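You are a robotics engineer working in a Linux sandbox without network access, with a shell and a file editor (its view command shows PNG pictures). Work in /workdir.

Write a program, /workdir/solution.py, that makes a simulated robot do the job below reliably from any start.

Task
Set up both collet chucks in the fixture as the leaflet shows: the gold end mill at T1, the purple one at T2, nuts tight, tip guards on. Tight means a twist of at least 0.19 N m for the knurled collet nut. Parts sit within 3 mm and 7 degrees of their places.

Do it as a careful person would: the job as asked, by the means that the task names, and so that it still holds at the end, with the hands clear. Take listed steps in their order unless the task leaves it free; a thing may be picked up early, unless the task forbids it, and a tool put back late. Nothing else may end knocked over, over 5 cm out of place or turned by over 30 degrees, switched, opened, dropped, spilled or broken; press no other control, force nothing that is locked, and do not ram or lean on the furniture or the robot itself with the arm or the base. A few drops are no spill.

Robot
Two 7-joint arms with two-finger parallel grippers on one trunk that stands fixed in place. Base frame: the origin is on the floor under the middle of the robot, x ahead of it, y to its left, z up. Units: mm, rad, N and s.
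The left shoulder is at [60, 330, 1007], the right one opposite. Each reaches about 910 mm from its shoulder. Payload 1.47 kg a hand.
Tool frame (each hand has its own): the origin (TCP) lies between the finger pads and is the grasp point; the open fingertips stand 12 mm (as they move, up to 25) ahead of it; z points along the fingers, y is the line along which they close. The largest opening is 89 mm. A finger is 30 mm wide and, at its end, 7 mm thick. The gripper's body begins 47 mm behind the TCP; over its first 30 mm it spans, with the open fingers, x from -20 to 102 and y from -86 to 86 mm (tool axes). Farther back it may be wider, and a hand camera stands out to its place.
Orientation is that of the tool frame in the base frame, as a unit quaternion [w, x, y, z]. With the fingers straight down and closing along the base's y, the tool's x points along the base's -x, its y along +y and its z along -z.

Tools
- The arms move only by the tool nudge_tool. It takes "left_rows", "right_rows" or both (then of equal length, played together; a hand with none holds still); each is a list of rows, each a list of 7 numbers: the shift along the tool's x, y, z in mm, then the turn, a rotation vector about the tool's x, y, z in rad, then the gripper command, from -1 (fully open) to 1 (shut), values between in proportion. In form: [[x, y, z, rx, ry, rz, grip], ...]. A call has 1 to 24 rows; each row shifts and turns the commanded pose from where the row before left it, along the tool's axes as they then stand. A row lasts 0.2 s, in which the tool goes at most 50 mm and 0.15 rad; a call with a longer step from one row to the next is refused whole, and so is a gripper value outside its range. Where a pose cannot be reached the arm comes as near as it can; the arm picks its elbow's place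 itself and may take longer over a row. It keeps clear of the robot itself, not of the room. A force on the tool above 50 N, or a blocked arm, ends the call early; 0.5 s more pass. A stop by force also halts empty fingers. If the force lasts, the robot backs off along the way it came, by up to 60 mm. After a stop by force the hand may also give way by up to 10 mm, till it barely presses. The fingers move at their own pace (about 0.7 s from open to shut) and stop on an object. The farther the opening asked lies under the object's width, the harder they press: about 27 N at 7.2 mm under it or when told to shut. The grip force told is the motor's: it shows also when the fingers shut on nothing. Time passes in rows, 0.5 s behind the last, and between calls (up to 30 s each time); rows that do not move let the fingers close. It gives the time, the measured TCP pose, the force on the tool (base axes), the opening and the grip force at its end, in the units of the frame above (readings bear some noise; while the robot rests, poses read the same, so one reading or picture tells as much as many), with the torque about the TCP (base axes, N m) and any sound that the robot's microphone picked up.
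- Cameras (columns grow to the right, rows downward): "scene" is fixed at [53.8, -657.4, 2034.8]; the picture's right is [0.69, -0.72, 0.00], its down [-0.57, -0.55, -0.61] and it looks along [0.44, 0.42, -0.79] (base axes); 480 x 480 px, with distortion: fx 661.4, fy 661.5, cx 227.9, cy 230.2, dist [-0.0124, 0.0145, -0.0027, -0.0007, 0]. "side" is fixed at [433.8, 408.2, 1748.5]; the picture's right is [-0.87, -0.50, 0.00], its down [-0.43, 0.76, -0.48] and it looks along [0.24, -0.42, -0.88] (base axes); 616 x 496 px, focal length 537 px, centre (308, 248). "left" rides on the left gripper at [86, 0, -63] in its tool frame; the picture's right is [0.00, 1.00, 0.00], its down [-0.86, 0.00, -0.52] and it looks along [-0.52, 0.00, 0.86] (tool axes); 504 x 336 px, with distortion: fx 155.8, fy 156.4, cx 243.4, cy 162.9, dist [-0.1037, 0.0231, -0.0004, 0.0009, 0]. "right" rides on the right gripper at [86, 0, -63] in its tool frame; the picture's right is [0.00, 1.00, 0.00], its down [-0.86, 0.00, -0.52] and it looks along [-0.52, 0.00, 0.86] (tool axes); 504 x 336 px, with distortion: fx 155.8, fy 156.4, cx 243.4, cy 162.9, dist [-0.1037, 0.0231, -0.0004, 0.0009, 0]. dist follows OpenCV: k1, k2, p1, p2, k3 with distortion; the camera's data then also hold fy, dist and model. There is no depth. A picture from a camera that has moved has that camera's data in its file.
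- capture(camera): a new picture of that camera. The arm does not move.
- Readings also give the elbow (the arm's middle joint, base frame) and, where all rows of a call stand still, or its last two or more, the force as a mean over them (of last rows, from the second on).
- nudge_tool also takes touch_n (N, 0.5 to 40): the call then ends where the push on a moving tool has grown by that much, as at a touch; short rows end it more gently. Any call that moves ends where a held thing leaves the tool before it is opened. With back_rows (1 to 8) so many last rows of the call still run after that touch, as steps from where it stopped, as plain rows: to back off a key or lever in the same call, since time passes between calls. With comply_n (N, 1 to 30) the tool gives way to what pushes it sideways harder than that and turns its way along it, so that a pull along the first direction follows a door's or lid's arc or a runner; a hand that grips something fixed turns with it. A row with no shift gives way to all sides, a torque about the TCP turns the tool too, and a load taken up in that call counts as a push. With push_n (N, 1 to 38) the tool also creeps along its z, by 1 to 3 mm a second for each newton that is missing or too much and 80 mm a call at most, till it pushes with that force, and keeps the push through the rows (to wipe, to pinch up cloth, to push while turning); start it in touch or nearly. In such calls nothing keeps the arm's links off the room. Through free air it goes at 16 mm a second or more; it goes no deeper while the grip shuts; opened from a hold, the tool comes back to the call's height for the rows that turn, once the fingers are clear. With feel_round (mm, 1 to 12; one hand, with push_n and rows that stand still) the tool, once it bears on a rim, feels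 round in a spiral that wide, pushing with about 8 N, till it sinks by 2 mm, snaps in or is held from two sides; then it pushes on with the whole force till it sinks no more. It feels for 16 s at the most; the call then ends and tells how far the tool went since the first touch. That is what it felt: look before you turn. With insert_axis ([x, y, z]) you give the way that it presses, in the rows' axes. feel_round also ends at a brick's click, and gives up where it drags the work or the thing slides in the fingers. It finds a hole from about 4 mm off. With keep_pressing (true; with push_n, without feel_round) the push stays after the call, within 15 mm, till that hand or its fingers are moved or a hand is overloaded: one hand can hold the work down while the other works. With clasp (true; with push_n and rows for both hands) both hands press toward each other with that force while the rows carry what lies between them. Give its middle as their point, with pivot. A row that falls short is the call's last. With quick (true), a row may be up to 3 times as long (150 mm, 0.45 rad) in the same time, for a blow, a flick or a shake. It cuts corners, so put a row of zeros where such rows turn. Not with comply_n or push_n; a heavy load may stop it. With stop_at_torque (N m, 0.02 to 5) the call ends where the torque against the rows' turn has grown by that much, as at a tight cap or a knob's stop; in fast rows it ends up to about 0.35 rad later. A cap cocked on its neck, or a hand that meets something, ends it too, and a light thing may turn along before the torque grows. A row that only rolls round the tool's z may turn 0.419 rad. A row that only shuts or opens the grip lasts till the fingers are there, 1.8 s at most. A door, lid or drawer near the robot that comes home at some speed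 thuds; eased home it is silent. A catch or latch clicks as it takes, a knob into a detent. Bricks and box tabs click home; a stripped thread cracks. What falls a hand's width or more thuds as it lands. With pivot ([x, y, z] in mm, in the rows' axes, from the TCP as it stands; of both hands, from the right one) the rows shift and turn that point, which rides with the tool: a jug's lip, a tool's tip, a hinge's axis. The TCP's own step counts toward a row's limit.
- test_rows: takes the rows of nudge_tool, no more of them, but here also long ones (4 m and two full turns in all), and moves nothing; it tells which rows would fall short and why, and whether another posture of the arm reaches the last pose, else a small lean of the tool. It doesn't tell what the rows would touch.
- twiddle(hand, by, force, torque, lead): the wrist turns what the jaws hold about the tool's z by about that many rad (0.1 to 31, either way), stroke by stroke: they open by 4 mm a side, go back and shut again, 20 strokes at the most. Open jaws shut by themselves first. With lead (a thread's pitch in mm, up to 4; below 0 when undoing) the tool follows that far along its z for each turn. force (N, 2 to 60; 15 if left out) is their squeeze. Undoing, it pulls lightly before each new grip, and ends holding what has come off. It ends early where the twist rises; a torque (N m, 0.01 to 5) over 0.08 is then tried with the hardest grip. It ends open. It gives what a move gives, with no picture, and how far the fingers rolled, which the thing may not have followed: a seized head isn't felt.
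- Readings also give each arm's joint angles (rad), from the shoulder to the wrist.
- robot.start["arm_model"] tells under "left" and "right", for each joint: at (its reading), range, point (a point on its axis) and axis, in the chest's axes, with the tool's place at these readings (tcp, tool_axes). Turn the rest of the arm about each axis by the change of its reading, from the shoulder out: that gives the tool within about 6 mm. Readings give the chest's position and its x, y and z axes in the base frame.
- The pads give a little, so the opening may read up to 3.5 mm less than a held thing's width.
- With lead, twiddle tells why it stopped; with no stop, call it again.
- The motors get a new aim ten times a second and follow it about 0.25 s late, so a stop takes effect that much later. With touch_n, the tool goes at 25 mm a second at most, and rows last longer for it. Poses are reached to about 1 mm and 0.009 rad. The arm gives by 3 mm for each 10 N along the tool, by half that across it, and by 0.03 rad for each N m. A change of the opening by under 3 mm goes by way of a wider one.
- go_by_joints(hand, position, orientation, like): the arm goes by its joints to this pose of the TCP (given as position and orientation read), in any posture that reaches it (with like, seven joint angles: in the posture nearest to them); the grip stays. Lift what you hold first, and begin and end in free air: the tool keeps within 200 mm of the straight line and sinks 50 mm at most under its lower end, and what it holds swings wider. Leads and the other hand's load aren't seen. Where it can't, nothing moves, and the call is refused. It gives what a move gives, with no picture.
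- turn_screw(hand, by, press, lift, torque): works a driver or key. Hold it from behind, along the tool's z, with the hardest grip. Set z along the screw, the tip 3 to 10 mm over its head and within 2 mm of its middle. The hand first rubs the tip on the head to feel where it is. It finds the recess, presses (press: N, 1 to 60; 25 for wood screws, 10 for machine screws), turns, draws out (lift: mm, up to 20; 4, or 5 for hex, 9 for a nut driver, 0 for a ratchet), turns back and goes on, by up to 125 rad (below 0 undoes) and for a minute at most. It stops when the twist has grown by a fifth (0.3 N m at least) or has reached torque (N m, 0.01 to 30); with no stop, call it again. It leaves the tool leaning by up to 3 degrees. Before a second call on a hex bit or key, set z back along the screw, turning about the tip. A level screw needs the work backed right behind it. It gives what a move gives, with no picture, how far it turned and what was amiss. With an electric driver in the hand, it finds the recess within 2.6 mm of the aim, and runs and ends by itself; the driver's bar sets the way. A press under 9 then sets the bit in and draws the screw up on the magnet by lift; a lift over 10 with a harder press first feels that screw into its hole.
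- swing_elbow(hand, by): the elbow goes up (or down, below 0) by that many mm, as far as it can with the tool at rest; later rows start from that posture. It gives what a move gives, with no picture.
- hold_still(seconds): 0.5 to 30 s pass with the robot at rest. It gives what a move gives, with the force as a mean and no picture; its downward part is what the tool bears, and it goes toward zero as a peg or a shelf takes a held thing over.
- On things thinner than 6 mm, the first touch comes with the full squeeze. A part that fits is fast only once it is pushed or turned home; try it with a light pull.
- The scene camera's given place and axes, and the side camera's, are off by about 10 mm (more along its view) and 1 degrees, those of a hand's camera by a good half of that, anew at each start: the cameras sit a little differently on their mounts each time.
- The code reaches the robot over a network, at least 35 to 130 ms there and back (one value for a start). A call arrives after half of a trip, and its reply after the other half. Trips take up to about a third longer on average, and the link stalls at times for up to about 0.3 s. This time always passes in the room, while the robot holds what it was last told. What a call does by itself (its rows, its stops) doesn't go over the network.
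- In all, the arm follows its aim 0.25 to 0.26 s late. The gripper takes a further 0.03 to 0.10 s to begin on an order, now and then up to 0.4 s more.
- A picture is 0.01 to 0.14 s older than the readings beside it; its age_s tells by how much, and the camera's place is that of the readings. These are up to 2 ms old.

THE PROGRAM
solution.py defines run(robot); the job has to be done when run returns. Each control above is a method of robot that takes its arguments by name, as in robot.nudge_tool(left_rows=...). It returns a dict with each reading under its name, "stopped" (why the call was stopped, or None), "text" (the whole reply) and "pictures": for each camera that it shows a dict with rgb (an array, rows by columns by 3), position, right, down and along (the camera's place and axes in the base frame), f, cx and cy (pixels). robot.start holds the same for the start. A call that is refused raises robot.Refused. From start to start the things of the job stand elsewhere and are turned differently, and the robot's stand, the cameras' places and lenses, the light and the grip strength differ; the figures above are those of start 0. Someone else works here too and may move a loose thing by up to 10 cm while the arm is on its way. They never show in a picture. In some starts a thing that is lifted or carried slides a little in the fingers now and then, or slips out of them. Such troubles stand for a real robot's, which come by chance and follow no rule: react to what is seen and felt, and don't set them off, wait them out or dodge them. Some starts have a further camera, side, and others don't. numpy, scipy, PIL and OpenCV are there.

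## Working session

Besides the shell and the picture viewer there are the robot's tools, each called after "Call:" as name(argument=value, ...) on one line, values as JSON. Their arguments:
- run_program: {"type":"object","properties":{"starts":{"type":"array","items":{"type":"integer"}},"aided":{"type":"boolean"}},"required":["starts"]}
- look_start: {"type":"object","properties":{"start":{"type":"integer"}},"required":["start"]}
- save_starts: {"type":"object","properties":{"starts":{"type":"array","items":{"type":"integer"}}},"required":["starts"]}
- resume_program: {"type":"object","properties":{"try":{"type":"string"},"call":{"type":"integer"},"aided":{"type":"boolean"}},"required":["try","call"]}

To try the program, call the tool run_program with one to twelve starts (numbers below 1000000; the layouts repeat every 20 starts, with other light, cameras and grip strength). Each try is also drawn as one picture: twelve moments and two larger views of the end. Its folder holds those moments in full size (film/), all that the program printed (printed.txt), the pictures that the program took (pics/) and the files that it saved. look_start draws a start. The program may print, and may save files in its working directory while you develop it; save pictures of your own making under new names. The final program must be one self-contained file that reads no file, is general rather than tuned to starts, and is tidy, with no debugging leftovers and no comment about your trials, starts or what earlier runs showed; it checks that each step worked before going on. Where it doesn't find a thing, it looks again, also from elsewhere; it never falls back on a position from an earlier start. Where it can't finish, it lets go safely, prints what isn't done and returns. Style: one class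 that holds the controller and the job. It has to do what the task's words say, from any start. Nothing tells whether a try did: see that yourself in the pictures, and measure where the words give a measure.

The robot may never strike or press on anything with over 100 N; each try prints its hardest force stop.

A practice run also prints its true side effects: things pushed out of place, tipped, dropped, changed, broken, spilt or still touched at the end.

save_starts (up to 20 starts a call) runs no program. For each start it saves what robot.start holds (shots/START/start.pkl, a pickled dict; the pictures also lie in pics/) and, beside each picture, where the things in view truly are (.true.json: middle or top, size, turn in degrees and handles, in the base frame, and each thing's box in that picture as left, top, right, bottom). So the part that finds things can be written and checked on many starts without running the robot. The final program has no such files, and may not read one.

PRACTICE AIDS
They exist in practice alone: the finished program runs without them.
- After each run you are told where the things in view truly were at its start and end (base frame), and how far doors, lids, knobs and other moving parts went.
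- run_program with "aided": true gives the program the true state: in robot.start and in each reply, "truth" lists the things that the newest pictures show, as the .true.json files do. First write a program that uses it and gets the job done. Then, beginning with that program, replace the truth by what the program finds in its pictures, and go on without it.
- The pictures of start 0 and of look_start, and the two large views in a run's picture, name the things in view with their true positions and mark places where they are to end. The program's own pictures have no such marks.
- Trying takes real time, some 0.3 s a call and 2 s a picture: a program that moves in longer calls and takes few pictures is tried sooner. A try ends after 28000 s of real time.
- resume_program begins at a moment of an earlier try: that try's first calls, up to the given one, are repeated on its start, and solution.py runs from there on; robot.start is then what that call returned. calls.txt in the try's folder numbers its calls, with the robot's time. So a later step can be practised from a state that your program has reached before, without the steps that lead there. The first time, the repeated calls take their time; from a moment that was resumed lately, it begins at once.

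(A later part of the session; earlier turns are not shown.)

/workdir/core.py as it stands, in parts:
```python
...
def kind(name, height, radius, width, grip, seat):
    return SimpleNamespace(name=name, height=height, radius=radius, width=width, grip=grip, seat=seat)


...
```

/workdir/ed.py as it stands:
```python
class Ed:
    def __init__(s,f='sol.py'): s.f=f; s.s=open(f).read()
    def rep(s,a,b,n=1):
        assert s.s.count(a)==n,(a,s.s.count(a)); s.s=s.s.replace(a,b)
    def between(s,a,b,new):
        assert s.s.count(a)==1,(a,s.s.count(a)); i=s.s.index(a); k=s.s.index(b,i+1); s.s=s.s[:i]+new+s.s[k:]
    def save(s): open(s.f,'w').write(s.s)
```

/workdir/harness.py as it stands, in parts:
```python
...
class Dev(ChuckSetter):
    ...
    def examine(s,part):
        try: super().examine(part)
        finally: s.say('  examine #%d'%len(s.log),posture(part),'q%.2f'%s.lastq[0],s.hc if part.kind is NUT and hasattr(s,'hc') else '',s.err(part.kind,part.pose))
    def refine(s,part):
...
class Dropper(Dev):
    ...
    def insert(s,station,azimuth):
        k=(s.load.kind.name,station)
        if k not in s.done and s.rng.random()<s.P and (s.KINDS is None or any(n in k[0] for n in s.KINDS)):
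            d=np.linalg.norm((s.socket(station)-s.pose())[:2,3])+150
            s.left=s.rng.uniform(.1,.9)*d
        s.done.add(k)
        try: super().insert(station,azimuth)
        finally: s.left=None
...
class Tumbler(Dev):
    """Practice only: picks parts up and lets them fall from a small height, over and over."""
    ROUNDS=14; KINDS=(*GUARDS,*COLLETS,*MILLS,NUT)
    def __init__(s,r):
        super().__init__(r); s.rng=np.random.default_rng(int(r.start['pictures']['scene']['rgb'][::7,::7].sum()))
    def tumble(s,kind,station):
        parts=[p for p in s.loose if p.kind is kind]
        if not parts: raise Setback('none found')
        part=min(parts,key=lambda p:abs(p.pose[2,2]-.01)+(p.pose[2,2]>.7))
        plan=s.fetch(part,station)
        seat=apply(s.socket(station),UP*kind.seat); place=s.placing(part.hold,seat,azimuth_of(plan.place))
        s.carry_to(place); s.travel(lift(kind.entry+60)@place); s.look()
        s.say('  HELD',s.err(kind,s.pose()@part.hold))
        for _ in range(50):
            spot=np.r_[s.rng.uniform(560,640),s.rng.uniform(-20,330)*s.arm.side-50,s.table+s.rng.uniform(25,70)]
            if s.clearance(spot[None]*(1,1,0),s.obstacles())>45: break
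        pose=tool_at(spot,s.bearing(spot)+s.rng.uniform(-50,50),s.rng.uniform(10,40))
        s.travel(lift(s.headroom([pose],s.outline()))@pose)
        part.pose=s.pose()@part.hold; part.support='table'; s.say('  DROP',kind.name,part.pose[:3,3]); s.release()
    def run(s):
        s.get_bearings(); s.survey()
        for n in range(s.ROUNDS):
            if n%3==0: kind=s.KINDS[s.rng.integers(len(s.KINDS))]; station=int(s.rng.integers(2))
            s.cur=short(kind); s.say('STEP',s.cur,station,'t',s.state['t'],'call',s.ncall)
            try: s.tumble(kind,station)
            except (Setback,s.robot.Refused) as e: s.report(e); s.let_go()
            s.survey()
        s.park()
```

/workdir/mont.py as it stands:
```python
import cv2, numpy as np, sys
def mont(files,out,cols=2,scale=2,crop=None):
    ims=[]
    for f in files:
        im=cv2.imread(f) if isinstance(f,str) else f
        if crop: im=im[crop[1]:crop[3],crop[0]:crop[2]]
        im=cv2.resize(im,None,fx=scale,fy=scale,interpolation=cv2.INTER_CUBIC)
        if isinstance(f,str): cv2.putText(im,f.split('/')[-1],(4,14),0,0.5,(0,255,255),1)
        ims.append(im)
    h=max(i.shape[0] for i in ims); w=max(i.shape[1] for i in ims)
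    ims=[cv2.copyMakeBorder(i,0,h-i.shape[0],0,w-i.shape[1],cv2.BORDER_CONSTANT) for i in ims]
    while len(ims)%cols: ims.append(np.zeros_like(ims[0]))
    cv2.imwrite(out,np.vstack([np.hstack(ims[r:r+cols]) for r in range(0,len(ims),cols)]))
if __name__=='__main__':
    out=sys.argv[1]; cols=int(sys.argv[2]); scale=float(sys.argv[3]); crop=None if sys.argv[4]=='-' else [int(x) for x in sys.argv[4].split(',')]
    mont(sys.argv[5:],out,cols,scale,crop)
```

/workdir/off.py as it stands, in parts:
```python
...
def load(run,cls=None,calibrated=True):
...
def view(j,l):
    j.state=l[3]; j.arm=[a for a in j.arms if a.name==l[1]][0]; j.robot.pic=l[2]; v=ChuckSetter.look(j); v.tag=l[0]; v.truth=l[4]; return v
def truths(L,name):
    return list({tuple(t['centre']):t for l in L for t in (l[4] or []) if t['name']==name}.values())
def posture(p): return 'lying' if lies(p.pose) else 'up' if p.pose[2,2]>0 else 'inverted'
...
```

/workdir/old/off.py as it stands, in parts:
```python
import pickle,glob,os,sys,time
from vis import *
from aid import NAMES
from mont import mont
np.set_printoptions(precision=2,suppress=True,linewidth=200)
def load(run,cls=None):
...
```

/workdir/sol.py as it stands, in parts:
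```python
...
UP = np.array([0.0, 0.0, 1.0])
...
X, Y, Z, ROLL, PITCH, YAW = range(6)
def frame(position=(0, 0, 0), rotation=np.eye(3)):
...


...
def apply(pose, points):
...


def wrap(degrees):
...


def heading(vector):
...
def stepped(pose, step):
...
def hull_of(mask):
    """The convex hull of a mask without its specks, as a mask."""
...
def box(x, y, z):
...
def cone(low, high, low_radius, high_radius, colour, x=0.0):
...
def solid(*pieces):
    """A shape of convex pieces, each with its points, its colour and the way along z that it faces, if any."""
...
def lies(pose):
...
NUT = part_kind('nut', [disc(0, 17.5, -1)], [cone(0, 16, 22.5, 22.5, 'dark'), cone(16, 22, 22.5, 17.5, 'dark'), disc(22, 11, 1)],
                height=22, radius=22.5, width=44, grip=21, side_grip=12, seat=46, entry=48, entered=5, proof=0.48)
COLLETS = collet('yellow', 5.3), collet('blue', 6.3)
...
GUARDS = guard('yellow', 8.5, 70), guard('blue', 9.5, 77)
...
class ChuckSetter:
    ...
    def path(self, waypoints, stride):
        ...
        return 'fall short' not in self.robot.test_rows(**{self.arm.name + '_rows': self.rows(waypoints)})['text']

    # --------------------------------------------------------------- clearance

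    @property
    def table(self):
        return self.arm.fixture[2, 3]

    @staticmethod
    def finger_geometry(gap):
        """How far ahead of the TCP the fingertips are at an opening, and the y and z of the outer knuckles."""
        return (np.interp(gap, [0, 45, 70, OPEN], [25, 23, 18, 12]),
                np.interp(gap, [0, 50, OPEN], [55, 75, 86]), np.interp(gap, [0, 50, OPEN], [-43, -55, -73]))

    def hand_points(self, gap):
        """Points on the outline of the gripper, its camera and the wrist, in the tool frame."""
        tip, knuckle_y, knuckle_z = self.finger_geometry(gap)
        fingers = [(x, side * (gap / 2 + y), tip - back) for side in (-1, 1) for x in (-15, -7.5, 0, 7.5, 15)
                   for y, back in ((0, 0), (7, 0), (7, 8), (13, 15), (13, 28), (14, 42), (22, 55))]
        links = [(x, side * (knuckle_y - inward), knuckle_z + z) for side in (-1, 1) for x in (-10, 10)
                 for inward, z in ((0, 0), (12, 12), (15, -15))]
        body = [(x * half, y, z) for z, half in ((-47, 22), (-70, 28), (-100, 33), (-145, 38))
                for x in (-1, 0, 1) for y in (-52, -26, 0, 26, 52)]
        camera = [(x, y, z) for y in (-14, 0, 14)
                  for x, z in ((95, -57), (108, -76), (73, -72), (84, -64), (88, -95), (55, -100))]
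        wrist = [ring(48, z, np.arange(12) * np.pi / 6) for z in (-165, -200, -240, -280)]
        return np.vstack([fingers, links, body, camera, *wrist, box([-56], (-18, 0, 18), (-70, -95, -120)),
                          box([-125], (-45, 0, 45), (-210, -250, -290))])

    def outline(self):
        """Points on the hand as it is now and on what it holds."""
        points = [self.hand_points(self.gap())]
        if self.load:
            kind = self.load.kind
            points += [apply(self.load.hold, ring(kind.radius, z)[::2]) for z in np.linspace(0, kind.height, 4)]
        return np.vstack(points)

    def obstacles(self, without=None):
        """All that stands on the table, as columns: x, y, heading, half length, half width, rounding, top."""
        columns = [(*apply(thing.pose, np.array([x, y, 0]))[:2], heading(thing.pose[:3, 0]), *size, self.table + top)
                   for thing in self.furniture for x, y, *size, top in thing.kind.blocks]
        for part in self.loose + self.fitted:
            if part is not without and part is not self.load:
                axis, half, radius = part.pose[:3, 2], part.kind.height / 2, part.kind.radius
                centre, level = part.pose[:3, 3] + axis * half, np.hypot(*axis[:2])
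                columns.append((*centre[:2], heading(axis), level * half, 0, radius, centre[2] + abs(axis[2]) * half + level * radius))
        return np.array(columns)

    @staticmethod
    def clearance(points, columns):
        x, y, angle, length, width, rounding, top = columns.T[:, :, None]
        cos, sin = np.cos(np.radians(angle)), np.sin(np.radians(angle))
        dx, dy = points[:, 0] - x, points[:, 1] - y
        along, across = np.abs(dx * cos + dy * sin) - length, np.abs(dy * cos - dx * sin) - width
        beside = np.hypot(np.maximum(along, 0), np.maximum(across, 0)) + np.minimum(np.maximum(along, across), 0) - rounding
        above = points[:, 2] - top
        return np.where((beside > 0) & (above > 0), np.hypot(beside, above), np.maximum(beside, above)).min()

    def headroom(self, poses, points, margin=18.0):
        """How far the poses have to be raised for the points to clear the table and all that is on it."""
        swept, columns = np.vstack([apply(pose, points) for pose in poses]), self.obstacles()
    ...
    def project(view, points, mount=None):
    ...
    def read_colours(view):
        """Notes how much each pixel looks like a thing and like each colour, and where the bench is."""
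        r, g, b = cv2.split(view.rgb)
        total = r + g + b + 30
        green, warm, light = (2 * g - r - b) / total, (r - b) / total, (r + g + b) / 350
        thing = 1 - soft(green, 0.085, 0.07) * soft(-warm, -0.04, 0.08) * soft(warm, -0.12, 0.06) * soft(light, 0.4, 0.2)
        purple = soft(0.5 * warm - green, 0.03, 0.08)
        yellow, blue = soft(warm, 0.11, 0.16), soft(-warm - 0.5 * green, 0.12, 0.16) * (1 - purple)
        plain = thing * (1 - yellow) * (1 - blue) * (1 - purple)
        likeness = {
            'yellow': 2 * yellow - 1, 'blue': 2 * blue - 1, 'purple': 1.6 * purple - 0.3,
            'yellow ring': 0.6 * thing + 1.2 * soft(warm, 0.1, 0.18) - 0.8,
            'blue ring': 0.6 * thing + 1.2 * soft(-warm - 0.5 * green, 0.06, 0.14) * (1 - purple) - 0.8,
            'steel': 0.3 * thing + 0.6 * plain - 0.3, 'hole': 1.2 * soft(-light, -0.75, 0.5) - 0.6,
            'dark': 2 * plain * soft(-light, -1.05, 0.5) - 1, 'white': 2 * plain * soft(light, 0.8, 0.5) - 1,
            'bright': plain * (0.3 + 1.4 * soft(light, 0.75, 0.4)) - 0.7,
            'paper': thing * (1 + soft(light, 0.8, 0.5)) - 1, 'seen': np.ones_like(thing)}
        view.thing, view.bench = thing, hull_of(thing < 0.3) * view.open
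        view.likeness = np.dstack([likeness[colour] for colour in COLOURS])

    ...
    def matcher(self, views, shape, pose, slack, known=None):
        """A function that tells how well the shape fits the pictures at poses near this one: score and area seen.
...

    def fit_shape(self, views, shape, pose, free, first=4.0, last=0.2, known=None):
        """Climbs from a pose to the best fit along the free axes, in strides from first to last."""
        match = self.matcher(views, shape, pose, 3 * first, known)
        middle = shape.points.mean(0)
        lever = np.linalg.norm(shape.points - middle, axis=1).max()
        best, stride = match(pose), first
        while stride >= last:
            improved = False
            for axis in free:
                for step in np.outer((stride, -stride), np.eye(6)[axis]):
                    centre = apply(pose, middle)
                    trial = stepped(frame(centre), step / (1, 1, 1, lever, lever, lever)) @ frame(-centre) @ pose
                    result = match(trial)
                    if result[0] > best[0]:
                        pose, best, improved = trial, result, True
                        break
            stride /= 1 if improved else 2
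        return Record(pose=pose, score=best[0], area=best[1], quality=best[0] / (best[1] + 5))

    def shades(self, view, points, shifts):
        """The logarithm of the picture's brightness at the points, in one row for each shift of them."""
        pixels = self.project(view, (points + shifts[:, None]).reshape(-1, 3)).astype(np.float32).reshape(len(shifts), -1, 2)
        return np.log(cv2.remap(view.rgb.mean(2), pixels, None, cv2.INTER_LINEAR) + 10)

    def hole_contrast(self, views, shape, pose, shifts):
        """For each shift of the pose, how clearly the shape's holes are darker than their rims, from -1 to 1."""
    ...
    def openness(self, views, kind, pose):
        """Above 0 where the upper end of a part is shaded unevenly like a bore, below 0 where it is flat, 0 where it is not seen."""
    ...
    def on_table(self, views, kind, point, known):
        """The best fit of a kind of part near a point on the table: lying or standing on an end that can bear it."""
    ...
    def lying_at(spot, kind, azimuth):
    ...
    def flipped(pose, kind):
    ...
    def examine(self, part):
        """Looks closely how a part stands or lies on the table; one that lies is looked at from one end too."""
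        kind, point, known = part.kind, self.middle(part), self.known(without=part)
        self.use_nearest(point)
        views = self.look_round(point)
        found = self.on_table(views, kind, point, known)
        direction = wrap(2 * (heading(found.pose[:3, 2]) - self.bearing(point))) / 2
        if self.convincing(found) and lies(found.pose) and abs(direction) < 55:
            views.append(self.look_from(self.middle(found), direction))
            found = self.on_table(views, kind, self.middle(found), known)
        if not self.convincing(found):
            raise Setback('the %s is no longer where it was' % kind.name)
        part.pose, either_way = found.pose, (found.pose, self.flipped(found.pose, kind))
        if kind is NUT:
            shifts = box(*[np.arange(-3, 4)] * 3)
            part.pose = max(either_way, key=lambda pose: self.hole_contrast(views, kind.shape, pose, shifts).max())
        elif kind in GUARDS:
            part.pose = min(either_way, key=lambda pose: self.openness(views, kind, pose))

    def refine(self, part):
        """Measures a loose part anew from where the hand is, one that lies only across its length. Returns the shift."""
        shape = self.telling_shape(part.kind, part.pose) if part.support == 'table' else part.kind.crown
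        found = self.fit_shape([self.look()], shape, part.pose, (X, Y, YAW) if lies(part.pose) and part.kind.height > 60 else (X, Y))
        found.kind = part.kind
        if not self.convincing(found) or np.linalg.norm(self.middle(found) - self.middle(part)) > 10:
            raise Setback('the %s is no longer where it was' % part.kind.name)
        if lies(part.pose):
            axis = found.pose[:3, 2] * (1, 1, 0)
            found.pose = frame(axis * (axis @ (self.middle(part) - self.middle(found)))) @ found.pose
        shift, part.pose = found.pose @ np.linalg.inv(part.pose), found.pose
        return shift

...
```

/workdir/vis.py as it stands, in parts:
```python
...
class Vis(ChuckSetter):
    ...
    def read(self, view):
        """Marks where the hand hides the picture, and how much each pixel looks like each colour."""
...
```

View /workdir/v/a.png

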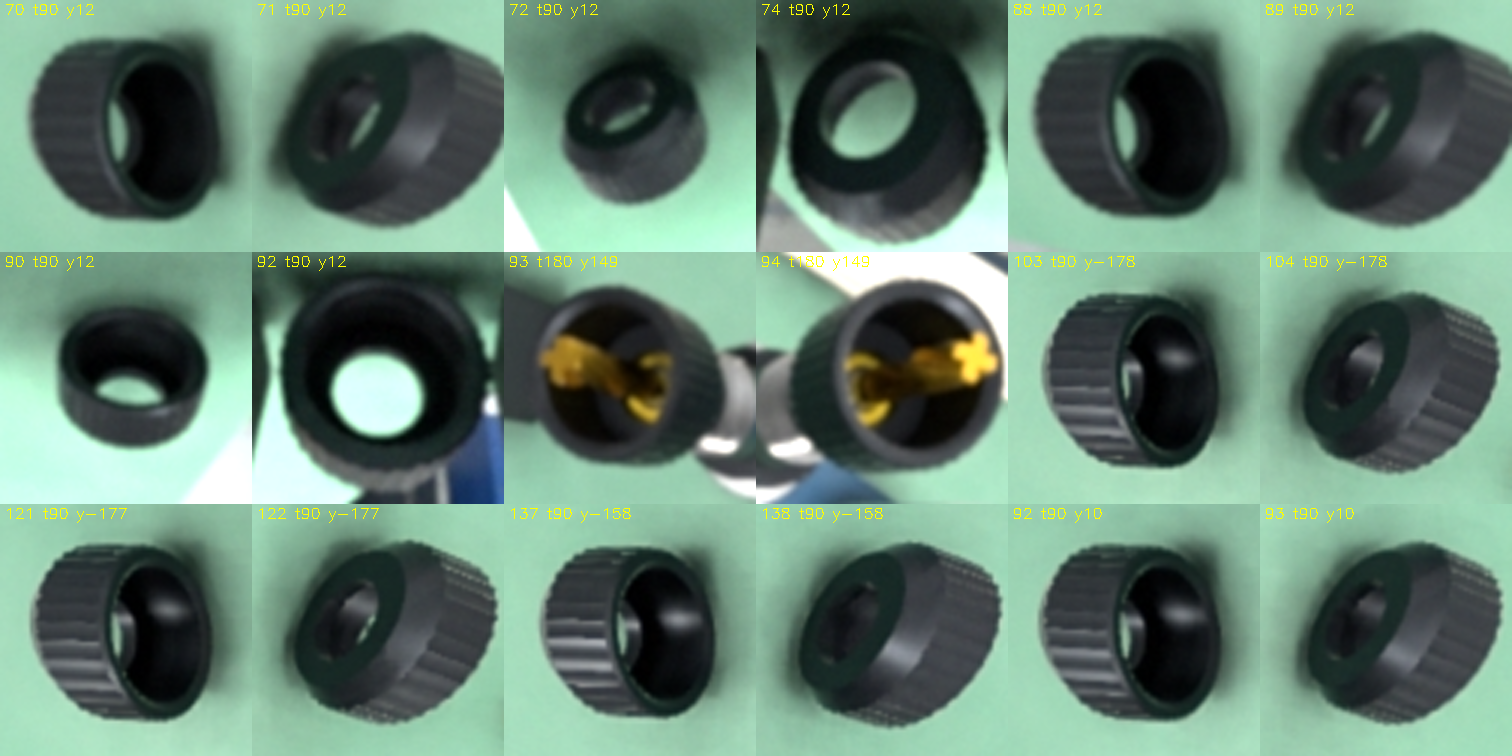

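```bash
cd /workdir && cat > t15.py <<'E'
from off import *
CASES=[('027_start15',[70,71]),('027_start15',[88,89]),('026_start5',[103,104]),('026_start5',[121,122]),('026_start5',[137,138]),('026_start7',[92,93]),
 ('027_start15',[65,66]),('026_start5',[98,99]),('026_start5',[132,133]),('026_start7',[87,88]),('027_start15',[54,55]),('027_start15',[79,80]),('027_start23',[54,55])]
plain=solid(cone(0,16,22.5,22.5,'dark'),cone(16,22,22.5,17.5,'dark'))
def outline(j,views,shape,pose,w=1.2):
    o=[]
    for v in views:
        hull=cv2.convexHull(j.project(v,apply(pose,shape.points)).astype(np.float32))[:,0]
        side=np.roll(hull,-1,0)-hull; n=np.c_[side[:,1],-side[:,0]]; ln=np.linalg.norm(n,axis=1); n/=ln[:,None]+1e-9
        pts=(hull+side*np.array([.17,.5,.83])[:,None,None])
        a,b=[cv2.remap(v.shade,(pts+s*w*n).astype(np.float32),None,cv2.INTER_LINEAR) for s in(1,-1)]
        o.append((np.clip((a-b)/.6,-1,1).mean(0)@ln)/ln.sum())
    return np.mean(o)
def climb(f,pose,mid,lever,free,first,last):
    best,stride=f(pose),first
    while stride>=last:
        imp=False
        for ax in free:
            for step in np.outer((stride,-stride),np.eye(6)[ax]):
                c=apply(pose,mid); t=stepped(frame(c),step/(1,1,1,lever,lever,lever))@frame(-c)@pose; r=f(t)
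                if r>best: pose,best,imp=t,r,True; break
        stride/=1 if imp else 2
    return best,pose
for run,idx in CASES:
    j,L=load(run); views=[view(j,L[i]) for i in idx]
    for v in views: v.shade=np.log(v.rgb.mean(2)+10)
    T=truths([L[i] for i in idx],'knurled collet nut'); t=min(T,key=lambda t:np.linalg.norm(j.project(views[0],np.array([t['centre']]))[0]-(243,150)))
    f=j.on_table(views,NUT,np.array(t['centre']),[]); o='%s %d t%d y%d |'%(run,idx[0],t['tilt'],t['yaw'])
    d=lambda p:'%s %4.0f %s'%(posture(Record(pose=p)),wrap(heading(p[:3,2])-t['yaw']-90)*lies(p),(apply(p,UP*11)-t['centre'])[:2].round(1))
    free=(X,Y,YAW) if lies(f.pose) else (X,Y)
    o+=d(f.pose)+' | '
    for p in (f.pose,j.flipped(f.pose,NUT)):
        g=j.fit_shape(views,plain,p,free,2)
        e,q=climb(lambda p:outline(j,views,plain,p),g.pose,UP*11,22,free,2,.2)
        o+='plain %s s%.0f edge %s %.2f hc %.2f | '%(d(g.pose),g.score,d(q),e,j.hole_contrast(views,NUT.shape,q,box(*[np.arange(-1.5,2,.5)]*3)).max())
    print(o)
E
OMP_NUM_THREADS=1 python t15.py
```

```text
027_start15 70 t90 y12 |lying  -11 [-0.7  1. ] | plain lying  -11 [-0.7  1. ] s5779 edge lying   -2 [-0.9  0.7] 0.79 hc 0.59 | plain lying  167 [-0.6 -4. ] s5712 edge lying  176 [-0.1 -5. ] 0.70 hc 0.28 | 
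027_start15 88 t90 y12 |lying  -11 [-0.3 -0. ] | plain lying  -11 [-0.3 -0. ] s5767 edge lying   -2 [-0.5 -0. ] 0.81 hc 0.65 | plain lying  172 [ 0.1 -4.8] s5654 edge lying  178 [ 0.6 -5.8] 0.71 hc 0.30 | 
026_start5 103 t90 y-178 |lying  175 [-0.8  1. ] | plain lying  177 [-0.7  1. ] s5024 edge lying -179 [-1.2  1.2] 0.89 hc 0.56 | plain lying   -4 [-1.1 -3.3] s4930 edge lying   -3 [-1.1 -4. ] 0.75 hc 0.33 | 
026_start5 121 t90 y-177 |lying  171 [0.1 1. ] | plain lying  170 [-0.2  1. ] s5258 edge lying  179 [-0.7  1.2] 0.90 hc 0.59 | plain lying  -13 [-0.7 -3.3] s5158 edge lying   -1 [-0.4 -4.3] 0.75 hc 0.28 | 
026_start5 137 t90 y-158 |lying  174 [-0.8  1. ] | plain lying  174 [-0.8  0.8] s5018 edge lying  180 [-1.1  0.5] 0.93 hc 0.61 | plain lying    1 [ 0.9 -3.8] s4873 edge lying   -1 [ 0.9 -4.3] 0.77 hc 0.19 | 
026_start7 92 t90 y10 |lying   -7 [-0.7  0.5] | plain lying   -7 [-0.7  0.5] s5160 edge lying   -2 [-0.7  0.5] 0.90 hc 0.65 | plain lying  171 [-0.6 -4. ] s5041 edge lying  178 [-0.1 -4.3] 0.77 hc 0.23 | 
027_start15 65 t180 y83 |up   -0 [ 0.5 -2. ] | plain up   -0 [ 0.  -1.2] s5423 edge up   -0 [ 0.2 -1. ] 0.61 hc 0.47 | plain inverted   -0 [-0.8 -1. ] s5490 edge inverted   -0 [-0.5 -0.5] 0.65 hc 0.69 | 
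026_start5 98 t180 y-78 |inverted   -0 [-1.5  0. ] | plain inverted   -0 [-1.2  0.2] s4847 edge inverted   -0 [-1.  0.] 0.81 hc 0.72 | plain up    0 [-0.8 -0.8] s4593 edge up    0 [-0.8  0.2] 0.65 hc 0.44 | 
026_start5 132 t180 y-37 |inverted   -0 [-0.5  0.5] | plain inverted   -0 [-0.5  0.5] s4765 edge inverted   -0 [-0.2  0.8] 0.80 hc 0.76 | plain up    0 [0.2 0.5] s4397 edge up    0 [-0.2  1. ] 0.62 hc 0.42 | 
026_start7 87 t180 y-21 |inverted   -0 [-2. -1.] | plain inverted   -0 [-2. -1.] s5027 edge inverted   -0 [-1.5 -0.5] 0.83 hc 0.72 | plain up    0 [-0.5 -1.5] s4701 edge up    0 [-1.2 -0.5] 0.66 hc 0.41 | 
027_start15 54 t0 y112 |up    0 [0.5 0. ] | plain up    0 [0.8 0.5] s2753 edge up    0 [0.8 0.2] 0.79 hc 0.81 | plain inverted    0 [-0.8 -1. ] s2351 edge inverted    0 [ 0.  -0.5] 0.45 hc 0.12 | 
027_start15 79 t0 y104 |up    0 [0.  0.5] | plain up    0 [-0.2  0.2] s4622 edge up    0 [0.8 0.5] 0.80 hc 0.81 | plain inverted    0 [0.5 0.8] s3823 edge inverted    0 [0.5 0. ] 0.39 hc 0.27 | 
027_start23 54 t0 y73 |up   -0 [-2.  0.] | plain up   -0 [-0.8 -0.2] s2135 edge up   -0 [0. 1.] 0.46 hc 0.76 | plain inverted   -0 [ 3.2 -2.2] s1665 edge inverted   -0 [ 3.8 -0.2] 0.32 hc 0.23 | 
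```

```bash
cd /workdir && python - <<'E'
from ed import Ed
e=Ed('sol.py')
e.between('    def fit_shape(self','    def shades(self','''    @staticmethod
    def climb(measure, shape, pose, free, first, last):
        """Moves a shape along the free axes, in strides from first to last, as long as a measure of its pose grows."""
        middle = shape.points.mean(0)
        lever = np.linalg.norm(shape.points - middle, axis=1).max()
        best, stride = measure(pose), first
        while stride >= last:
            improved = False
            for axis in free:
                for step in np.outer((stride, -stride), np.eye(6)[axis]):
                    centre = apply(pose, middle)
                    trial = stepped(frame(centre), step / (1, 1, 1, lever, lever, lever)) @ frame(-centre) @ pose
                    value = measure(trial)
                    if value > best:
                        pose, best, improved = trial, value, True
                        break
            stride /= 1 if improved else 2
        return pose

    def fit_shape(self, views, shape, pose, free, first=4.0, last=0.2, known=None):
        """The pose near this one at which the shape's colours fit the pictures best."""
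        match = self.matcher(views, shape, pose, 3 * first, known)
        pose = self.climb(lambda trial: match(trial)[0], shape, pose, free, first, last)
        score, area = match(pose)
        return Record(pose=pose, score=score, area=area, quality=score / (area + 5))

    def outline_contrast(self, views, shape, pose):
        """How clearly a convex shape is darker than its surroundings all along its outline, from -1 to 1."""
        contrasts = []
        for view in views:
            corners = cv2.convexHull(self.project(view, apply(pose, shape.points)).astype(np.float32))[:, 0]
            sides = np.roll(corners, -1, axis=0) - corners
            lengths = np.linalg.norm(sides, axis=1) + 1e-6
            outward = 1.2 * np.c_[sides[:, 1], -sides[:, 0]] / lengths[:, None]
            pixels = corners + sides * np.float32([1 / 6, 1 / 2, 5 / 6])[:, None, None]
            outside, inside = [cv2.remap(view.shade, np.float32(pixels + way * outward), None, cv2.INTER_LINEAR) for way in (1, -1)]
            contrasts.append(np.average(np.clip((outside - inside) / 0.6, -1, 1).mean(0), weights=lengths))
        return np.mean(contrasts)

    def fit_nut(self, views, pose, free):
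        """Fits a nut by its outline, which shadows and the view through its hole do not blur as they do its colour."""
        pose = self.fit_shape(views, NUT.shape, pose, free, 2).pose
        return self.climb(lambda trial: self.outline_contrast(views, NUT.shape, trial), NUT.shape, pose, free, 2, 0.2)

''')
e.rep('''        """The logarithm of the picture's brightness at the points, in one row for each shift of them."""''','''        """The picture's shade at the points, in one row for each shift of them."""''')
e.rep("return np.log(cv2.remap(view.rgb.mean(2), pixels, None, cv2.INTER_LINEAR) + 10)","return cv2.remap(view.shade, pixels, None, cv2.INTER_LINEAR)")
e.rep("view.thing, view.bench = thing, hull_of(thing < 0.3) * view.open","view.thing, view.bench, view.shade = thing, hull_of(thing < 0.3) * view.open, np.log(total / 3)")
e.rep('''            shifts = box(*[np.arange(-3, 4)] * 3)
            part.pose = max(either_way, key=lambda pose: self.hole_contrast(views, kind.shape, pose, shifts).max())
''','''            shifts = box(*[np.arange(-1.5, 2, 0.5)] * 3)
            part.pose = max((self.fit_nut(views, pose, (X, Y, YAW) if lies(pose) else (X, Y)) for pose in either_way),
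                            key=lambda pose: self.outline_contrast(views, kind.shape, pose)
                            + self.hole_contrast(views, kind.shape, pose, shifts).max())
''')
e.save()
E
cat > t16.py <<'E'
from off import *
exec(open('t15.py').read().split('plain=')[0].split('\n',1)[1])
class J(ChuckSetter):
    def use_nearest(s,p): pass
    def look_round(s,p): return list(s.V)
    def look(s): return s.V[0]
for run,idx in CASES:
    j,L=load(run,J); j.V=[view(j,L[i]) for i in idx]
    T=truths([L[i] for i in idx],'knurled collet nut'); t=min(T,key=lambda t:np.linalg.norm(j.project(j.V[0],np.array([t['centre']]))[0]-(243,150)))
    p=Record(kind=NUT,pose=frame(np.array(t['centre'])-(3,2,11)),support='table'); j.examine(p)
    d=lambda p:'%s %4.0f %s'%(posture(Record(pose=p)),wrap(heading(p[:3,2])-t['yaw']-90)*lies(p),(apply(p,UP*11)-t['centre'])[:2].round(1))
    o='%s %d t%d: %s |'%(run,idx[0],t['tilt'],d(p.pose))
    for k in (1,2,3):
        v=[view(j,L[idx[-1]+k])]
        o+=' col %s out %s |'%(d(j.fit_shape(v,NUT.shape,p.pose,(X,Y)).pose)[-12:],d(j.climb(lambda q:j.outline_contrast(v,NUT.shape,q),NUT.shape,p.pose,(X,Y),2,.2))[-12:])
    print(o)
E
OMP_NUM_THREADS=1 python t16.py; grep -h "inspect #[0-9]* n q" runs/027*/dev.txt | awk '{print $5}' | sort | uniq -c | tr '\n' ' '
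```

```text
027_start15 70 t90: lying   -2 [-0.9  0.7] | col -2 [0.3 3.7] out  [-0.7  0.7] | col -2 [0.1 5.7] out  [-0.7  0.7] | col  [-0.9  5.2] out  [-0.7 -1.5] |
027_start15 88 t90: lying -143 [ 2.  -4.2] | col  [ 3.  -3.5] out  [ 3.  -5.2] | col  [ 3.5 -4.2] out 43 [ 3. -5.] | col  [ 2.7 -6.2] out  [ 3.2 -5.2] |
026_start5 103 t90: lying  179 [-0.9  1.2] | col 79 [0.4 2.2] out  [-0.1  2.2] | col 79 [0.4 2.5] out  [-0.4  2.2] | col  [ 0.1 -1.8] out  [-1.4  3. ] |
026_start5 121 t90: lying  178 [-0.4  1.2] | col 78 [0.6 3.2] out 78 [0.1 2.7] | col 78 [0.6 3.2] out 78 [0.1 2.5] | col  [-0.1  1.5] out 78 [0.1 3.5] |
026_start5 137 t90: lying  179 [-0.9  0.6] | col  [-0.4  0.3] out  [-0.4 -0.2] | col  [-0.4  1.1] out  [-0.2 -0.2] | col  [-0.9  1.6] out  [ 0.6 -2.2] |
026_start7 92 t90: lying   -2 [-0.6  0.5] | col -2 [0.4 1. ] out  [-0.1 -0.5] | col -2 [0.4 1. ] out  [ 0.1 -0. ] | col  [-0.1  2. ] out  [ 0.9 -2. ] |
027_start15 65 t180: inverted   -0 [-0.5 -0.5] | col  [ 0.5 -0.8] out  [-2.2  2. ] | col  [ 0.  -0.5] out  [-3.8 -1.8] | col  [-0.2 -0.2] out  [-4.8 -1.8] |
026_start5 98 t180: inverted   -0 [-1.  0.] | col  [-0.8  0.5] out -0 [-4.  3.] | col  [-0.5  0.5] out -0 [-5.  0.] | col  [-1.2  0.2] out  [-0.8  0.5] |
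026_start5 132 t180: inverted   -0 [-0.2  0.8] | col -0 [0.2 0.8] out -0 [-4.  1.] | col  [-0.2  0.8] out  [-4.  -0.8] | col  [-0.8  1. ] out  [-0.2  1.2] |
026_start7 87 t180: inverted   -0 [-1.5 -0.5] | col  [-1.2  0. ] out  [-5.5  1.8] | col  [-1.5  0.5] out  [-6.5  0. ] | col -0 [-2.  0.] out  [-1.8  0. ] |
027_start15 54 t0: up    0 [0.8 0.2] | col  0 [-2.  0.] out    0 [0. 0.] | col  [-2.  -0.8] out  [-0.2  0. ] | col  [-1.2 -0.8] out  [-0.2 -0.2] |
027_start15 79 t0: up    0 [0.8 0.5] | col  [-0.8 -0.8] out  [-0.8 -0.5] | col  [-1.  -0.5] out  [-0.8 -0.5] | col  [-0.5 -0.5] out  0 [0.5 0. ] |
027_start23 54 t0: up   -0 [0. 1.] | col  -4.2 -13.5] out  [-1.5  1.5] | col  -4.8 -13. ] out  [-1.8  1. ] | col  -4.2 -13.8] out  [-0.2 -2.5] |
      1 0.23       1 0.34       1 0.56       1 0.66       2 0.67       2 0.68       9 0.69       6 0.70      10 0.71       8 0.72       4 0.73       2 0.74 
```

```bash
cd /workdir && python - <<'E'
from ed import Ed
e=Ed('sol.py')
e.between('    def fit_nut(self','    def shades(self','')
e.between('''        part.pose, either_way = found.pose''','    def refine(self','''        part.pose = self.nut_pose(views, self.middle(found)) if kind is NUT else found.pose
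        if kind in GUARDS:
            part.pose = min(found.pose, self.flipped(found.pose, kind), key=lambda pose: self.openness(views, kind, pose))

    def nut_pose(self, views, point):
        """How a nut stands or lies near a point. It is dark and nearly round every way, so only its edges tell."""
        spot, shifts, poses = frame((*point[:2], self.table)), box(*[np.arange(-1.5, 2, 0.5)] * 3), []
        for pose in [spot, self.flipped(spot, NUT)] + [self.lying_at(spot, NUT, angle) for angle in range(0, 360, 30)]:
            pose = self.fit_shape(views, NUT.shape, pose, (X, Y), 2, 1).pose
            poses.append(self.climb(lambda trial: self.outline_contrast(views, NUT.shape, trial), NUT.shape, pose, (X, Y, YAW), 2, 0.2))
        return max(poses, key=lambda pose: self.outline_contrast(views, NUT.shape, pose)
                   + self.hole_contrast(views, NUT.shape, pose, shifts).max())

''')
e.rep("seat=46, entry=48, entered=5, proof=0.48)","seat=46, entry=48, entered=5, proof=0.58)")
e.save()
E
cat > t16.py <<'E'
from off import *
exec(open('t15.py').read().split('plain=')[0].split('\n',1)[1])
class J(ChuckSetter):
    def use_nearest(s,p): pass
    def look_round(s,p): return list(s.V)
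    def look_from(s,*a): return s.V[0]
for d in sorted(glob.glob('runs/027*')):
    run=d[5:]; L=pickle.load(open(d+'/log.pkl','rb'))
    CASES+=[(run,[i,i+1]) for i in range(len(L)-1) if L[i][0]==L[i+1][0]=='examine look_round look_from n' and L[i][4] and L[i-1][0]!=L[i][0]]
for run,idx in CASES:
    j,L=load(run,J); j.V=[view(j,L[i]) for i in idx]
    T=truths([L[i] for i in idx],'knurled collet nut'); mid=sum(v.camera[:3,3] for v in j.V)/2; t=min(T,key=lambda t:np.linalg.norm(mid-t['centre']))
    o='%s %d t%d:'%(run,idx[0],t['tilt']); t0=time.time()
    for off in ((3,2,11),(-4,1,11)):
        p=Record(kind=NUT,pose=frame(np.array(t['centre'])-off),support='table')
        try: j.examine(p)
        except Setback as e: o+='none'; continue
        d=lambda p:'%s %4.0f %s'%(posture(Record(pose=p)),wrap(heading(p[:3,2])-t['yaw']-90)*lies(p),(apply(p,UP*11)-t['centre'])[:2].round(1))
        o+=d(p.pose)+' | '
    print(o,'%.1f'%(time.time()-t0))
E
OMP_NUM_THREADS=1 python t16.py
```

```text
027_start15 70 t90:lying   -2 [-0.9  0.8] | lying   -1 [-1.   0.8] |  0.8
027_start15 88 t90:lying   -2 [-0.6  0.2] | lying   -3 [-0.4 -0. ] |  0.7
026_start5 103 t90:lying  179 [-0.9  1.3] | lying  180 [-1.   1.3] |  0.7
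026_start5 121 t90:lying  179 [-0.5  1.3] | lying  180 [-0.6  1.2] |  0.6
026_start5 137 t90:lying  180 [-1.   0.6] | lying -179 [-1.2  0.7] |  0.7
026_start7 92 t90:lying   -2 [-0.9  0.7] | lying    0 [-1.   0.7] |  0.6
027_start15 65 t180:inverted   -0 [-0.5 -0.2] | inverted   -0 [-0.5 -0.2] |  0.6
026_start5 98 t180:inverted   -0 [-1.  0.] | inverted   -0 [-1.  0.] |  0.6
026_start5 132 t180:inverted   -0 [-0.2  0.8] | inverted   -0 [-0.2  0.8] |  0.5
026_start7 87 t180:inverted   -0 [-1.5 -0.5] | inverted   -0 [-1.5 -0.5] |  0.6
027_start15 54 t0:up    0 [0.8 0.2] | up    0 [0.8 0.2] |  0.7
027_start15 79 t0:up    0 [0.8 0.5] | up    0 [0.8 0.5] |  0.6
027_start23 54 t0:up    0 [0.2 0.5] | up    0 [0.2 0.5] |  0.6
027_start14 60 t0:up   -0 [0.8 1.2] | up   -0 [0.8 1.2] |  0.7
027_start14 69 t0:up   -0 [0.2 0. ] | up   -0 [0.2 0. ] |  0.6
027_start15 54 t0:up    0 [0.8 0.2] | up    0 [0.8 0.2] |  0.6
027_start15 65 t180:inverted   -0 [-0.5 -0.2] | inverted   -0 [-0.5 -0.2] |  0.6
027_start15 70 t90:lying   -2 [-0.9  0.8] | lying   -1 [-1.   0.8] |  0.7
027_start15 79 t0:up    0 [0.8 0.5] | up    0 [0.8 0.5] |  0.6
027_start15 88 t90:lying   -2 [-0.6  0.2] | lying   -3 [-0.4 -0. ] |  0.7
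027_start16 63 t0:up   -0 [0.8 1.5] | up   -0 [0.8 1.5] |  0.6
027_start16 72 t0:up    0 [1.5 1.2] | up    0 [1.5 1.2] |  0.7
027_start17 54 t0:up   -0 [-1.2  0. ] | up   -0 [-1.2  0. ] |  0.7
027_start17 63 t0:up    0 [-0.5 -1. ] | up    0 [-0.5 -1. ] |  0.7
027_start18 54 t0:up    0 [-0.5 -0.5] | up    0 [-0.5 -0.5] |  0.6
027_start18 63 t0:up    0 [-0.2 -0.2] | up    0 [-0.2 -0.2] |  0.6
027_start19 54 t0:up    0 [-1.2  1. ] | up    0 [-1.2  1. ] |  0.7
027_start19 63 t0:up   -0 [-1.5  0.8] | up   -0 [-1.5  0.8] |  0.6
027_start20 54 t0:up   -0 [-0.5 -0.5] | up   -0 [-0.5 -0.5] |  0.6
027_start20 63 t0:up   -0 [-0.2 -0.8] | up   -0 [-0.2 -0.8] |  0.6
027_start22 65 t0:up    0 [0.  1.5] | up    0 [0.  1.5] |  0.6
027_start22 72 t0:up    0 [0.5 0.5] | up    0 [0.5 0.5] |  0.6
027_start22 81 t0:up    0 [-0.5 -0.2] | up    0 [-0.5 -0.2] |  0.6
027_start23 54 t0:up    0 [0.2 0.5] | up    0 [0.2 0.5] |  0.6
027_start23 65 t0:up   -0 [-0.2  0.5] | up   -0 [-0.2  0.5] |  0.6
027_start23 82 t0:nonenone 0.0
027_start24 77 t0:up   -0 [-1.  -0.5] | up   -0 [-1.  -0.5] |  0.6
027_start24 86 t0:up   -0 [-0.8 -0.5] | up   -0 [-0.8 -0.5] |  0.6
027_start25 54 t0:up    0 [ 0.8 -0.8] | up    0 [ 0.8 -0.8] |  0.6
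027_start25 63 t0:up    0 [ 0.5 -0.5] | up    0 [ 0.5 -0.5] |  0.7
027_start26 76 t0:up    0 [ 0.2 -0.5] | up    0 [ 0.2 -0.5] |  0.5
027_start26 85 t0:up    0 [ 0.5 -0.2] | up    0 [ 0.5 -0.2] |  0.6
```

```bash
cd /workdir && cat > solution.py <<'E'
import sys; sys.path.insert(0,'/workdir')
import harness
def run(robot): harness.run(robot,harness.Tumbler)
E
python - <<'E'
from ed import Ed
e=Ed('harness.py')
e.rep("s.hc if part.kind is NUT and hasattr(s,'hc') else '',","")
e.rep("ROUNDS=14","ROUNDS=15")
e.save()
E
```

```text
(no output)
```

Call:
run_program(starts=[1,5,7,18], aided=true)

```text
start 1: the program ran to its end; ended at 904 s after 594 calls; force stops 0; side effects: cc nut on the floor; picture: runs/028_start1/film.png
truly, at the start (base frame, mm): collet chuck middle [738.0, 272.0, 807.0], turned -50.0 degrees; yellow ringed collet middle [657.0, -188.0, 758.0], turned 111.0 degrees; gold coated end mill middle [778.0, -322.0, 779.0], turned 70.0 degrees; yellow tip guard middle [605.0, -226.0, 752.0], turned 76.0 degrees; collet chuck middle [705.0, 189.0, 807.0], turned -8.0 degrees; blue ringed collet middle [606.0, -288.0, 758.0], turned 103.0 degrees; purple coated end mill middle [758.0, -375.0, 782.0], turned 110.0 degrees; blue tip guard middle [595.0, -339.0, 752.0], turned 75.0 degrees; knurled collet nut middle [569.0, 105.0, 751.0], turned 114.0 degrees; knurled collet nut middle [529.0, 232.0, 751.0], turned 97.0 degrees
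truly, at the end (base frame, mm): collet chuck middle [738.0, 272.0, 807.0], turned -50.0 degrees; yellow ringed collet middle [563.0, -2.0, 753.0], turned 26.0 degrees; gold coated end mill middle [587.0, -107.0, 745.0], turned 94.0 degrees; yellow tip guard middle [605.0, -226.0, 752.0], turned 76.0 degrees; collet chuck middle [705.0, 189.0, 807.0], turned -8.0 degrees; blue ringed collet middle [651.0, -239.0, 758.0], turned 100.0 degrees; purple coated end mill middle [758.0, -375.0, 782.0], turned 110.0 degrees; blue tip guard middle [595.0, -339.0, 752.0], turned 75.0 degrees; knurled collet nut middle [581.0, 129.0, 751.0], turned -17.0 degrees; knurled collet nut middle [1066.0, 426.0, 11.0], turned 64.0 degrees; chuck stand middle [722.0, 231.0, 777.0], turned -112.0 degrees; end mill stand middle [768.0, -348.0, 755.0], turned -110.0 degrees

start 5: the program ran to its end; ended at 765 s after 499 calls; force stops 0; side effects: none; picture: runs/028_start5/film.png
truly, at the start (base frame, mm): collet chuck middle [685.0, 248.0, 807.0], turned -4.0 degrees; yellow ringed collet middle [633.0, -184.0, 758.0], turned 64.0 degrees; gold coated end mill middle [753.0, -279.0, 779.0], turned 69.0 degrees; yellow tip guard middle [579.0, -305.0, 752.0], turned 71.0 degrees; collet chuck middle [722.0, 165.0, 807.0], turned 38.0 degrees; blue ringed collet middle [722.0, -407.0, 758.0], turned 83.0 degrees; purple coated end mill middle [733.0, -331.0, 782.0], turned 109.0 degrees; blue tip guard middle [526.0, -326.0, 752.0], turned 73.0 degrees; knurled collet nut middle [542.0, 47.0, 751.0], turned 94.0 degrees; knurled collet nut middle [542.0, 285.0, 751.0], turned 121.0 degrees
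truly, at the end (base frame, mm): collet chuck middle [685.0, 248.0, 807.0], turned -4.0 degrees; yellow ringed collet middle [806.0, 116.0, 753.0], turned 57.0 degrees; gold coated end mill middle [620.0, -115.0, 745.0], turned 132.0 degrees; yellow tip guard middle [579.0, -305.0, 752.0], turned 71.0 degrees; collet chuck middle [722.0, 165.0, 807.0], turned 38.0 degrees; blue ringed collet middle [722.0, -407.0, 758.0], turned 83.0 degrees; purple coated end mill middle [561.0, -80.0, 746.0], turned -155.0 degrees; blue tip guard middle [526.0, -326.0, 752.0], turned 73.0 degrees; knurled collet nut middle [581.0, -230.0, 751.0], turned -153.0 degrees; knurled collet nut middle [542.0, 285.0, 751.0], turned 121.0 degrees; chuck stand middle [704.0, 207.0, 777.0], turned -66.0 degrees; end mill stand middle [742.0, -304.0, 755.0], turned -112.0 degrees

start 7: the program ran to its end; ended at 617 s after 407 calls; force stops 0; side effects: none; picture: runs/028_start7/film.png
truly, at the start (base frame, mm): collet chuck middle [687.0, 274.0, 807.0], turned -10.0 degrees; yellow ringed collet middle [607.0, -204.0, 758.0], turned 55.0 degrees; gold coated end mill middle [768.0, -345.0, 779.0], turned 67.0 degrees; yellow tip guard middle [606.0, -312.0, 752.0], turned 95.0 degrees; collet chuck middle [715.0, 189.0, 807.0], turned 32.0 degrees; blue ringed collet middle [658.0, -338.0, 758.0], turned 98.0 degrees; purple coated end mill middle [746.0, -396.0, 782.0], turned 107.0 degrees; blue tip guard middle [569.0, -376.0, 752.0], turned 112.0 degrees; knurled collet nut middle [540.0, 42.0, 751.0], turned 103.0 degrees; knurled collet nut middle [580.0, 278.0, 751.0], turned 108.0 degrees
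truly, at the end (base frame, mm): collet chuck middle [687.0, 274.0, 807.0], turned -10.0 degrees; yellow ringed collet middle [607.0, -204.0, 758.0], turned 55.0 degrees; gold coated end mill middle [768.0, -345.0, 779.0], turned 67.0 degrees; yellow tip guard middle [614.0, -102.0, 748.0], turned 115.0 degrees; collet chuck middle [715.0, 189.0, 807.0], turned 32.0 degrees; blue ringed collet middle [591.0, -385.0, 752.0], turned 98.0 degrees; purple coated end mill middle [746.0, -396.0, 782.0], turned 107.0 degrees; blue tip guard middle [581.0, -313.0, 749.0], turned -76.0 degrees; knurled collet nut middle [540.0, 42.0, 751.0], turned 103.0 degrees; knurled collet nut middle [580.0, 278.0, 751.0], turned 108.0 degrees; chuck stand middle [701.0, 231.0, 777.0], turned -72.0 degrees; end mill stand middle [757.0, -370.0, 755.0], turned -113.0 degrees

start 18: the program ran to its end; ended at 791 s after 529 calls; force stops 0; side effects: none; picture: runs/028_start18/film.png
truly, at the start (base frame, mm): collet chuck middle [726.0, 285.0, 807.0], turned -30.0 degrees; yellow ringed collet middle [580.0, -176.0, 758.0], turned 56.0 degrees; gold coated end mill middle [738.0, -281.0, 779.0], turned 56.0 degrees; yellow tip guard middle [541.0, -283.0, 752.0], turned 98.0 degrees; collet chuck middle [722.0, 195.0, 807.0], turned 12.0 degrees; blue ringed collet middle [681.0, -397.0, 758.0], turned 71.0 degrees; purple coated end mill middle [707.0, -327.0, 782.0], turned 96.0 degrees; blue tip guard middle [625.0, -363.0, 752.0], turned 119.0 degrees; knurled collet nut middle [612.0, 70.0, 751.0], turned 95.0 degrees; knurled collet nut middle [553.0, 264.0, 751.0], turned 92.0 degrees; chuck stand middle [724.0, 240.0, 777.0], turned -92.0 degrees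; end mill stand middle [723.0, -304.0, 755.0], turned -124.0 degrees
truly, at the end (base frame, mm): collet chuck middle [726.0, 285.0, 807.0], turned -30.0 degrees; yellow ringed collet middle [564.0, -82.0, 753.0], turned -74.0 degrees; gold coated end mill middle [738.0, -281.0, 779.0], turned 56.0 degrees; yellow tip guard middle [596.0, -207.0, 748.0], turned 94.0 degrees; collet chuck middle [722.0, 195.0, 807.0], turned 12.0 degrees; blue ringed collet middle [681.0, -397.0, 758.0], turned 71.0 degrees; purple coated end mill middle [647.0, -290.0, 746.0], turned 90.0 degrees; blue tip guard middle [625.0, -363.0, 752.0], turned 119.0 degrees; knurled collet nut middle [601.0, -150.0, 751.0], turned -93.0 degrees; knurled collet nut middle [573.0, 173.0, 751.0], turned 83.0 degrees; chuck stand middle [724.0, 240.0, 777.0], turned -92.0 degrees; end mill stand middle [723.0, -304.0, 755.0], turned -124.0 degrees
```

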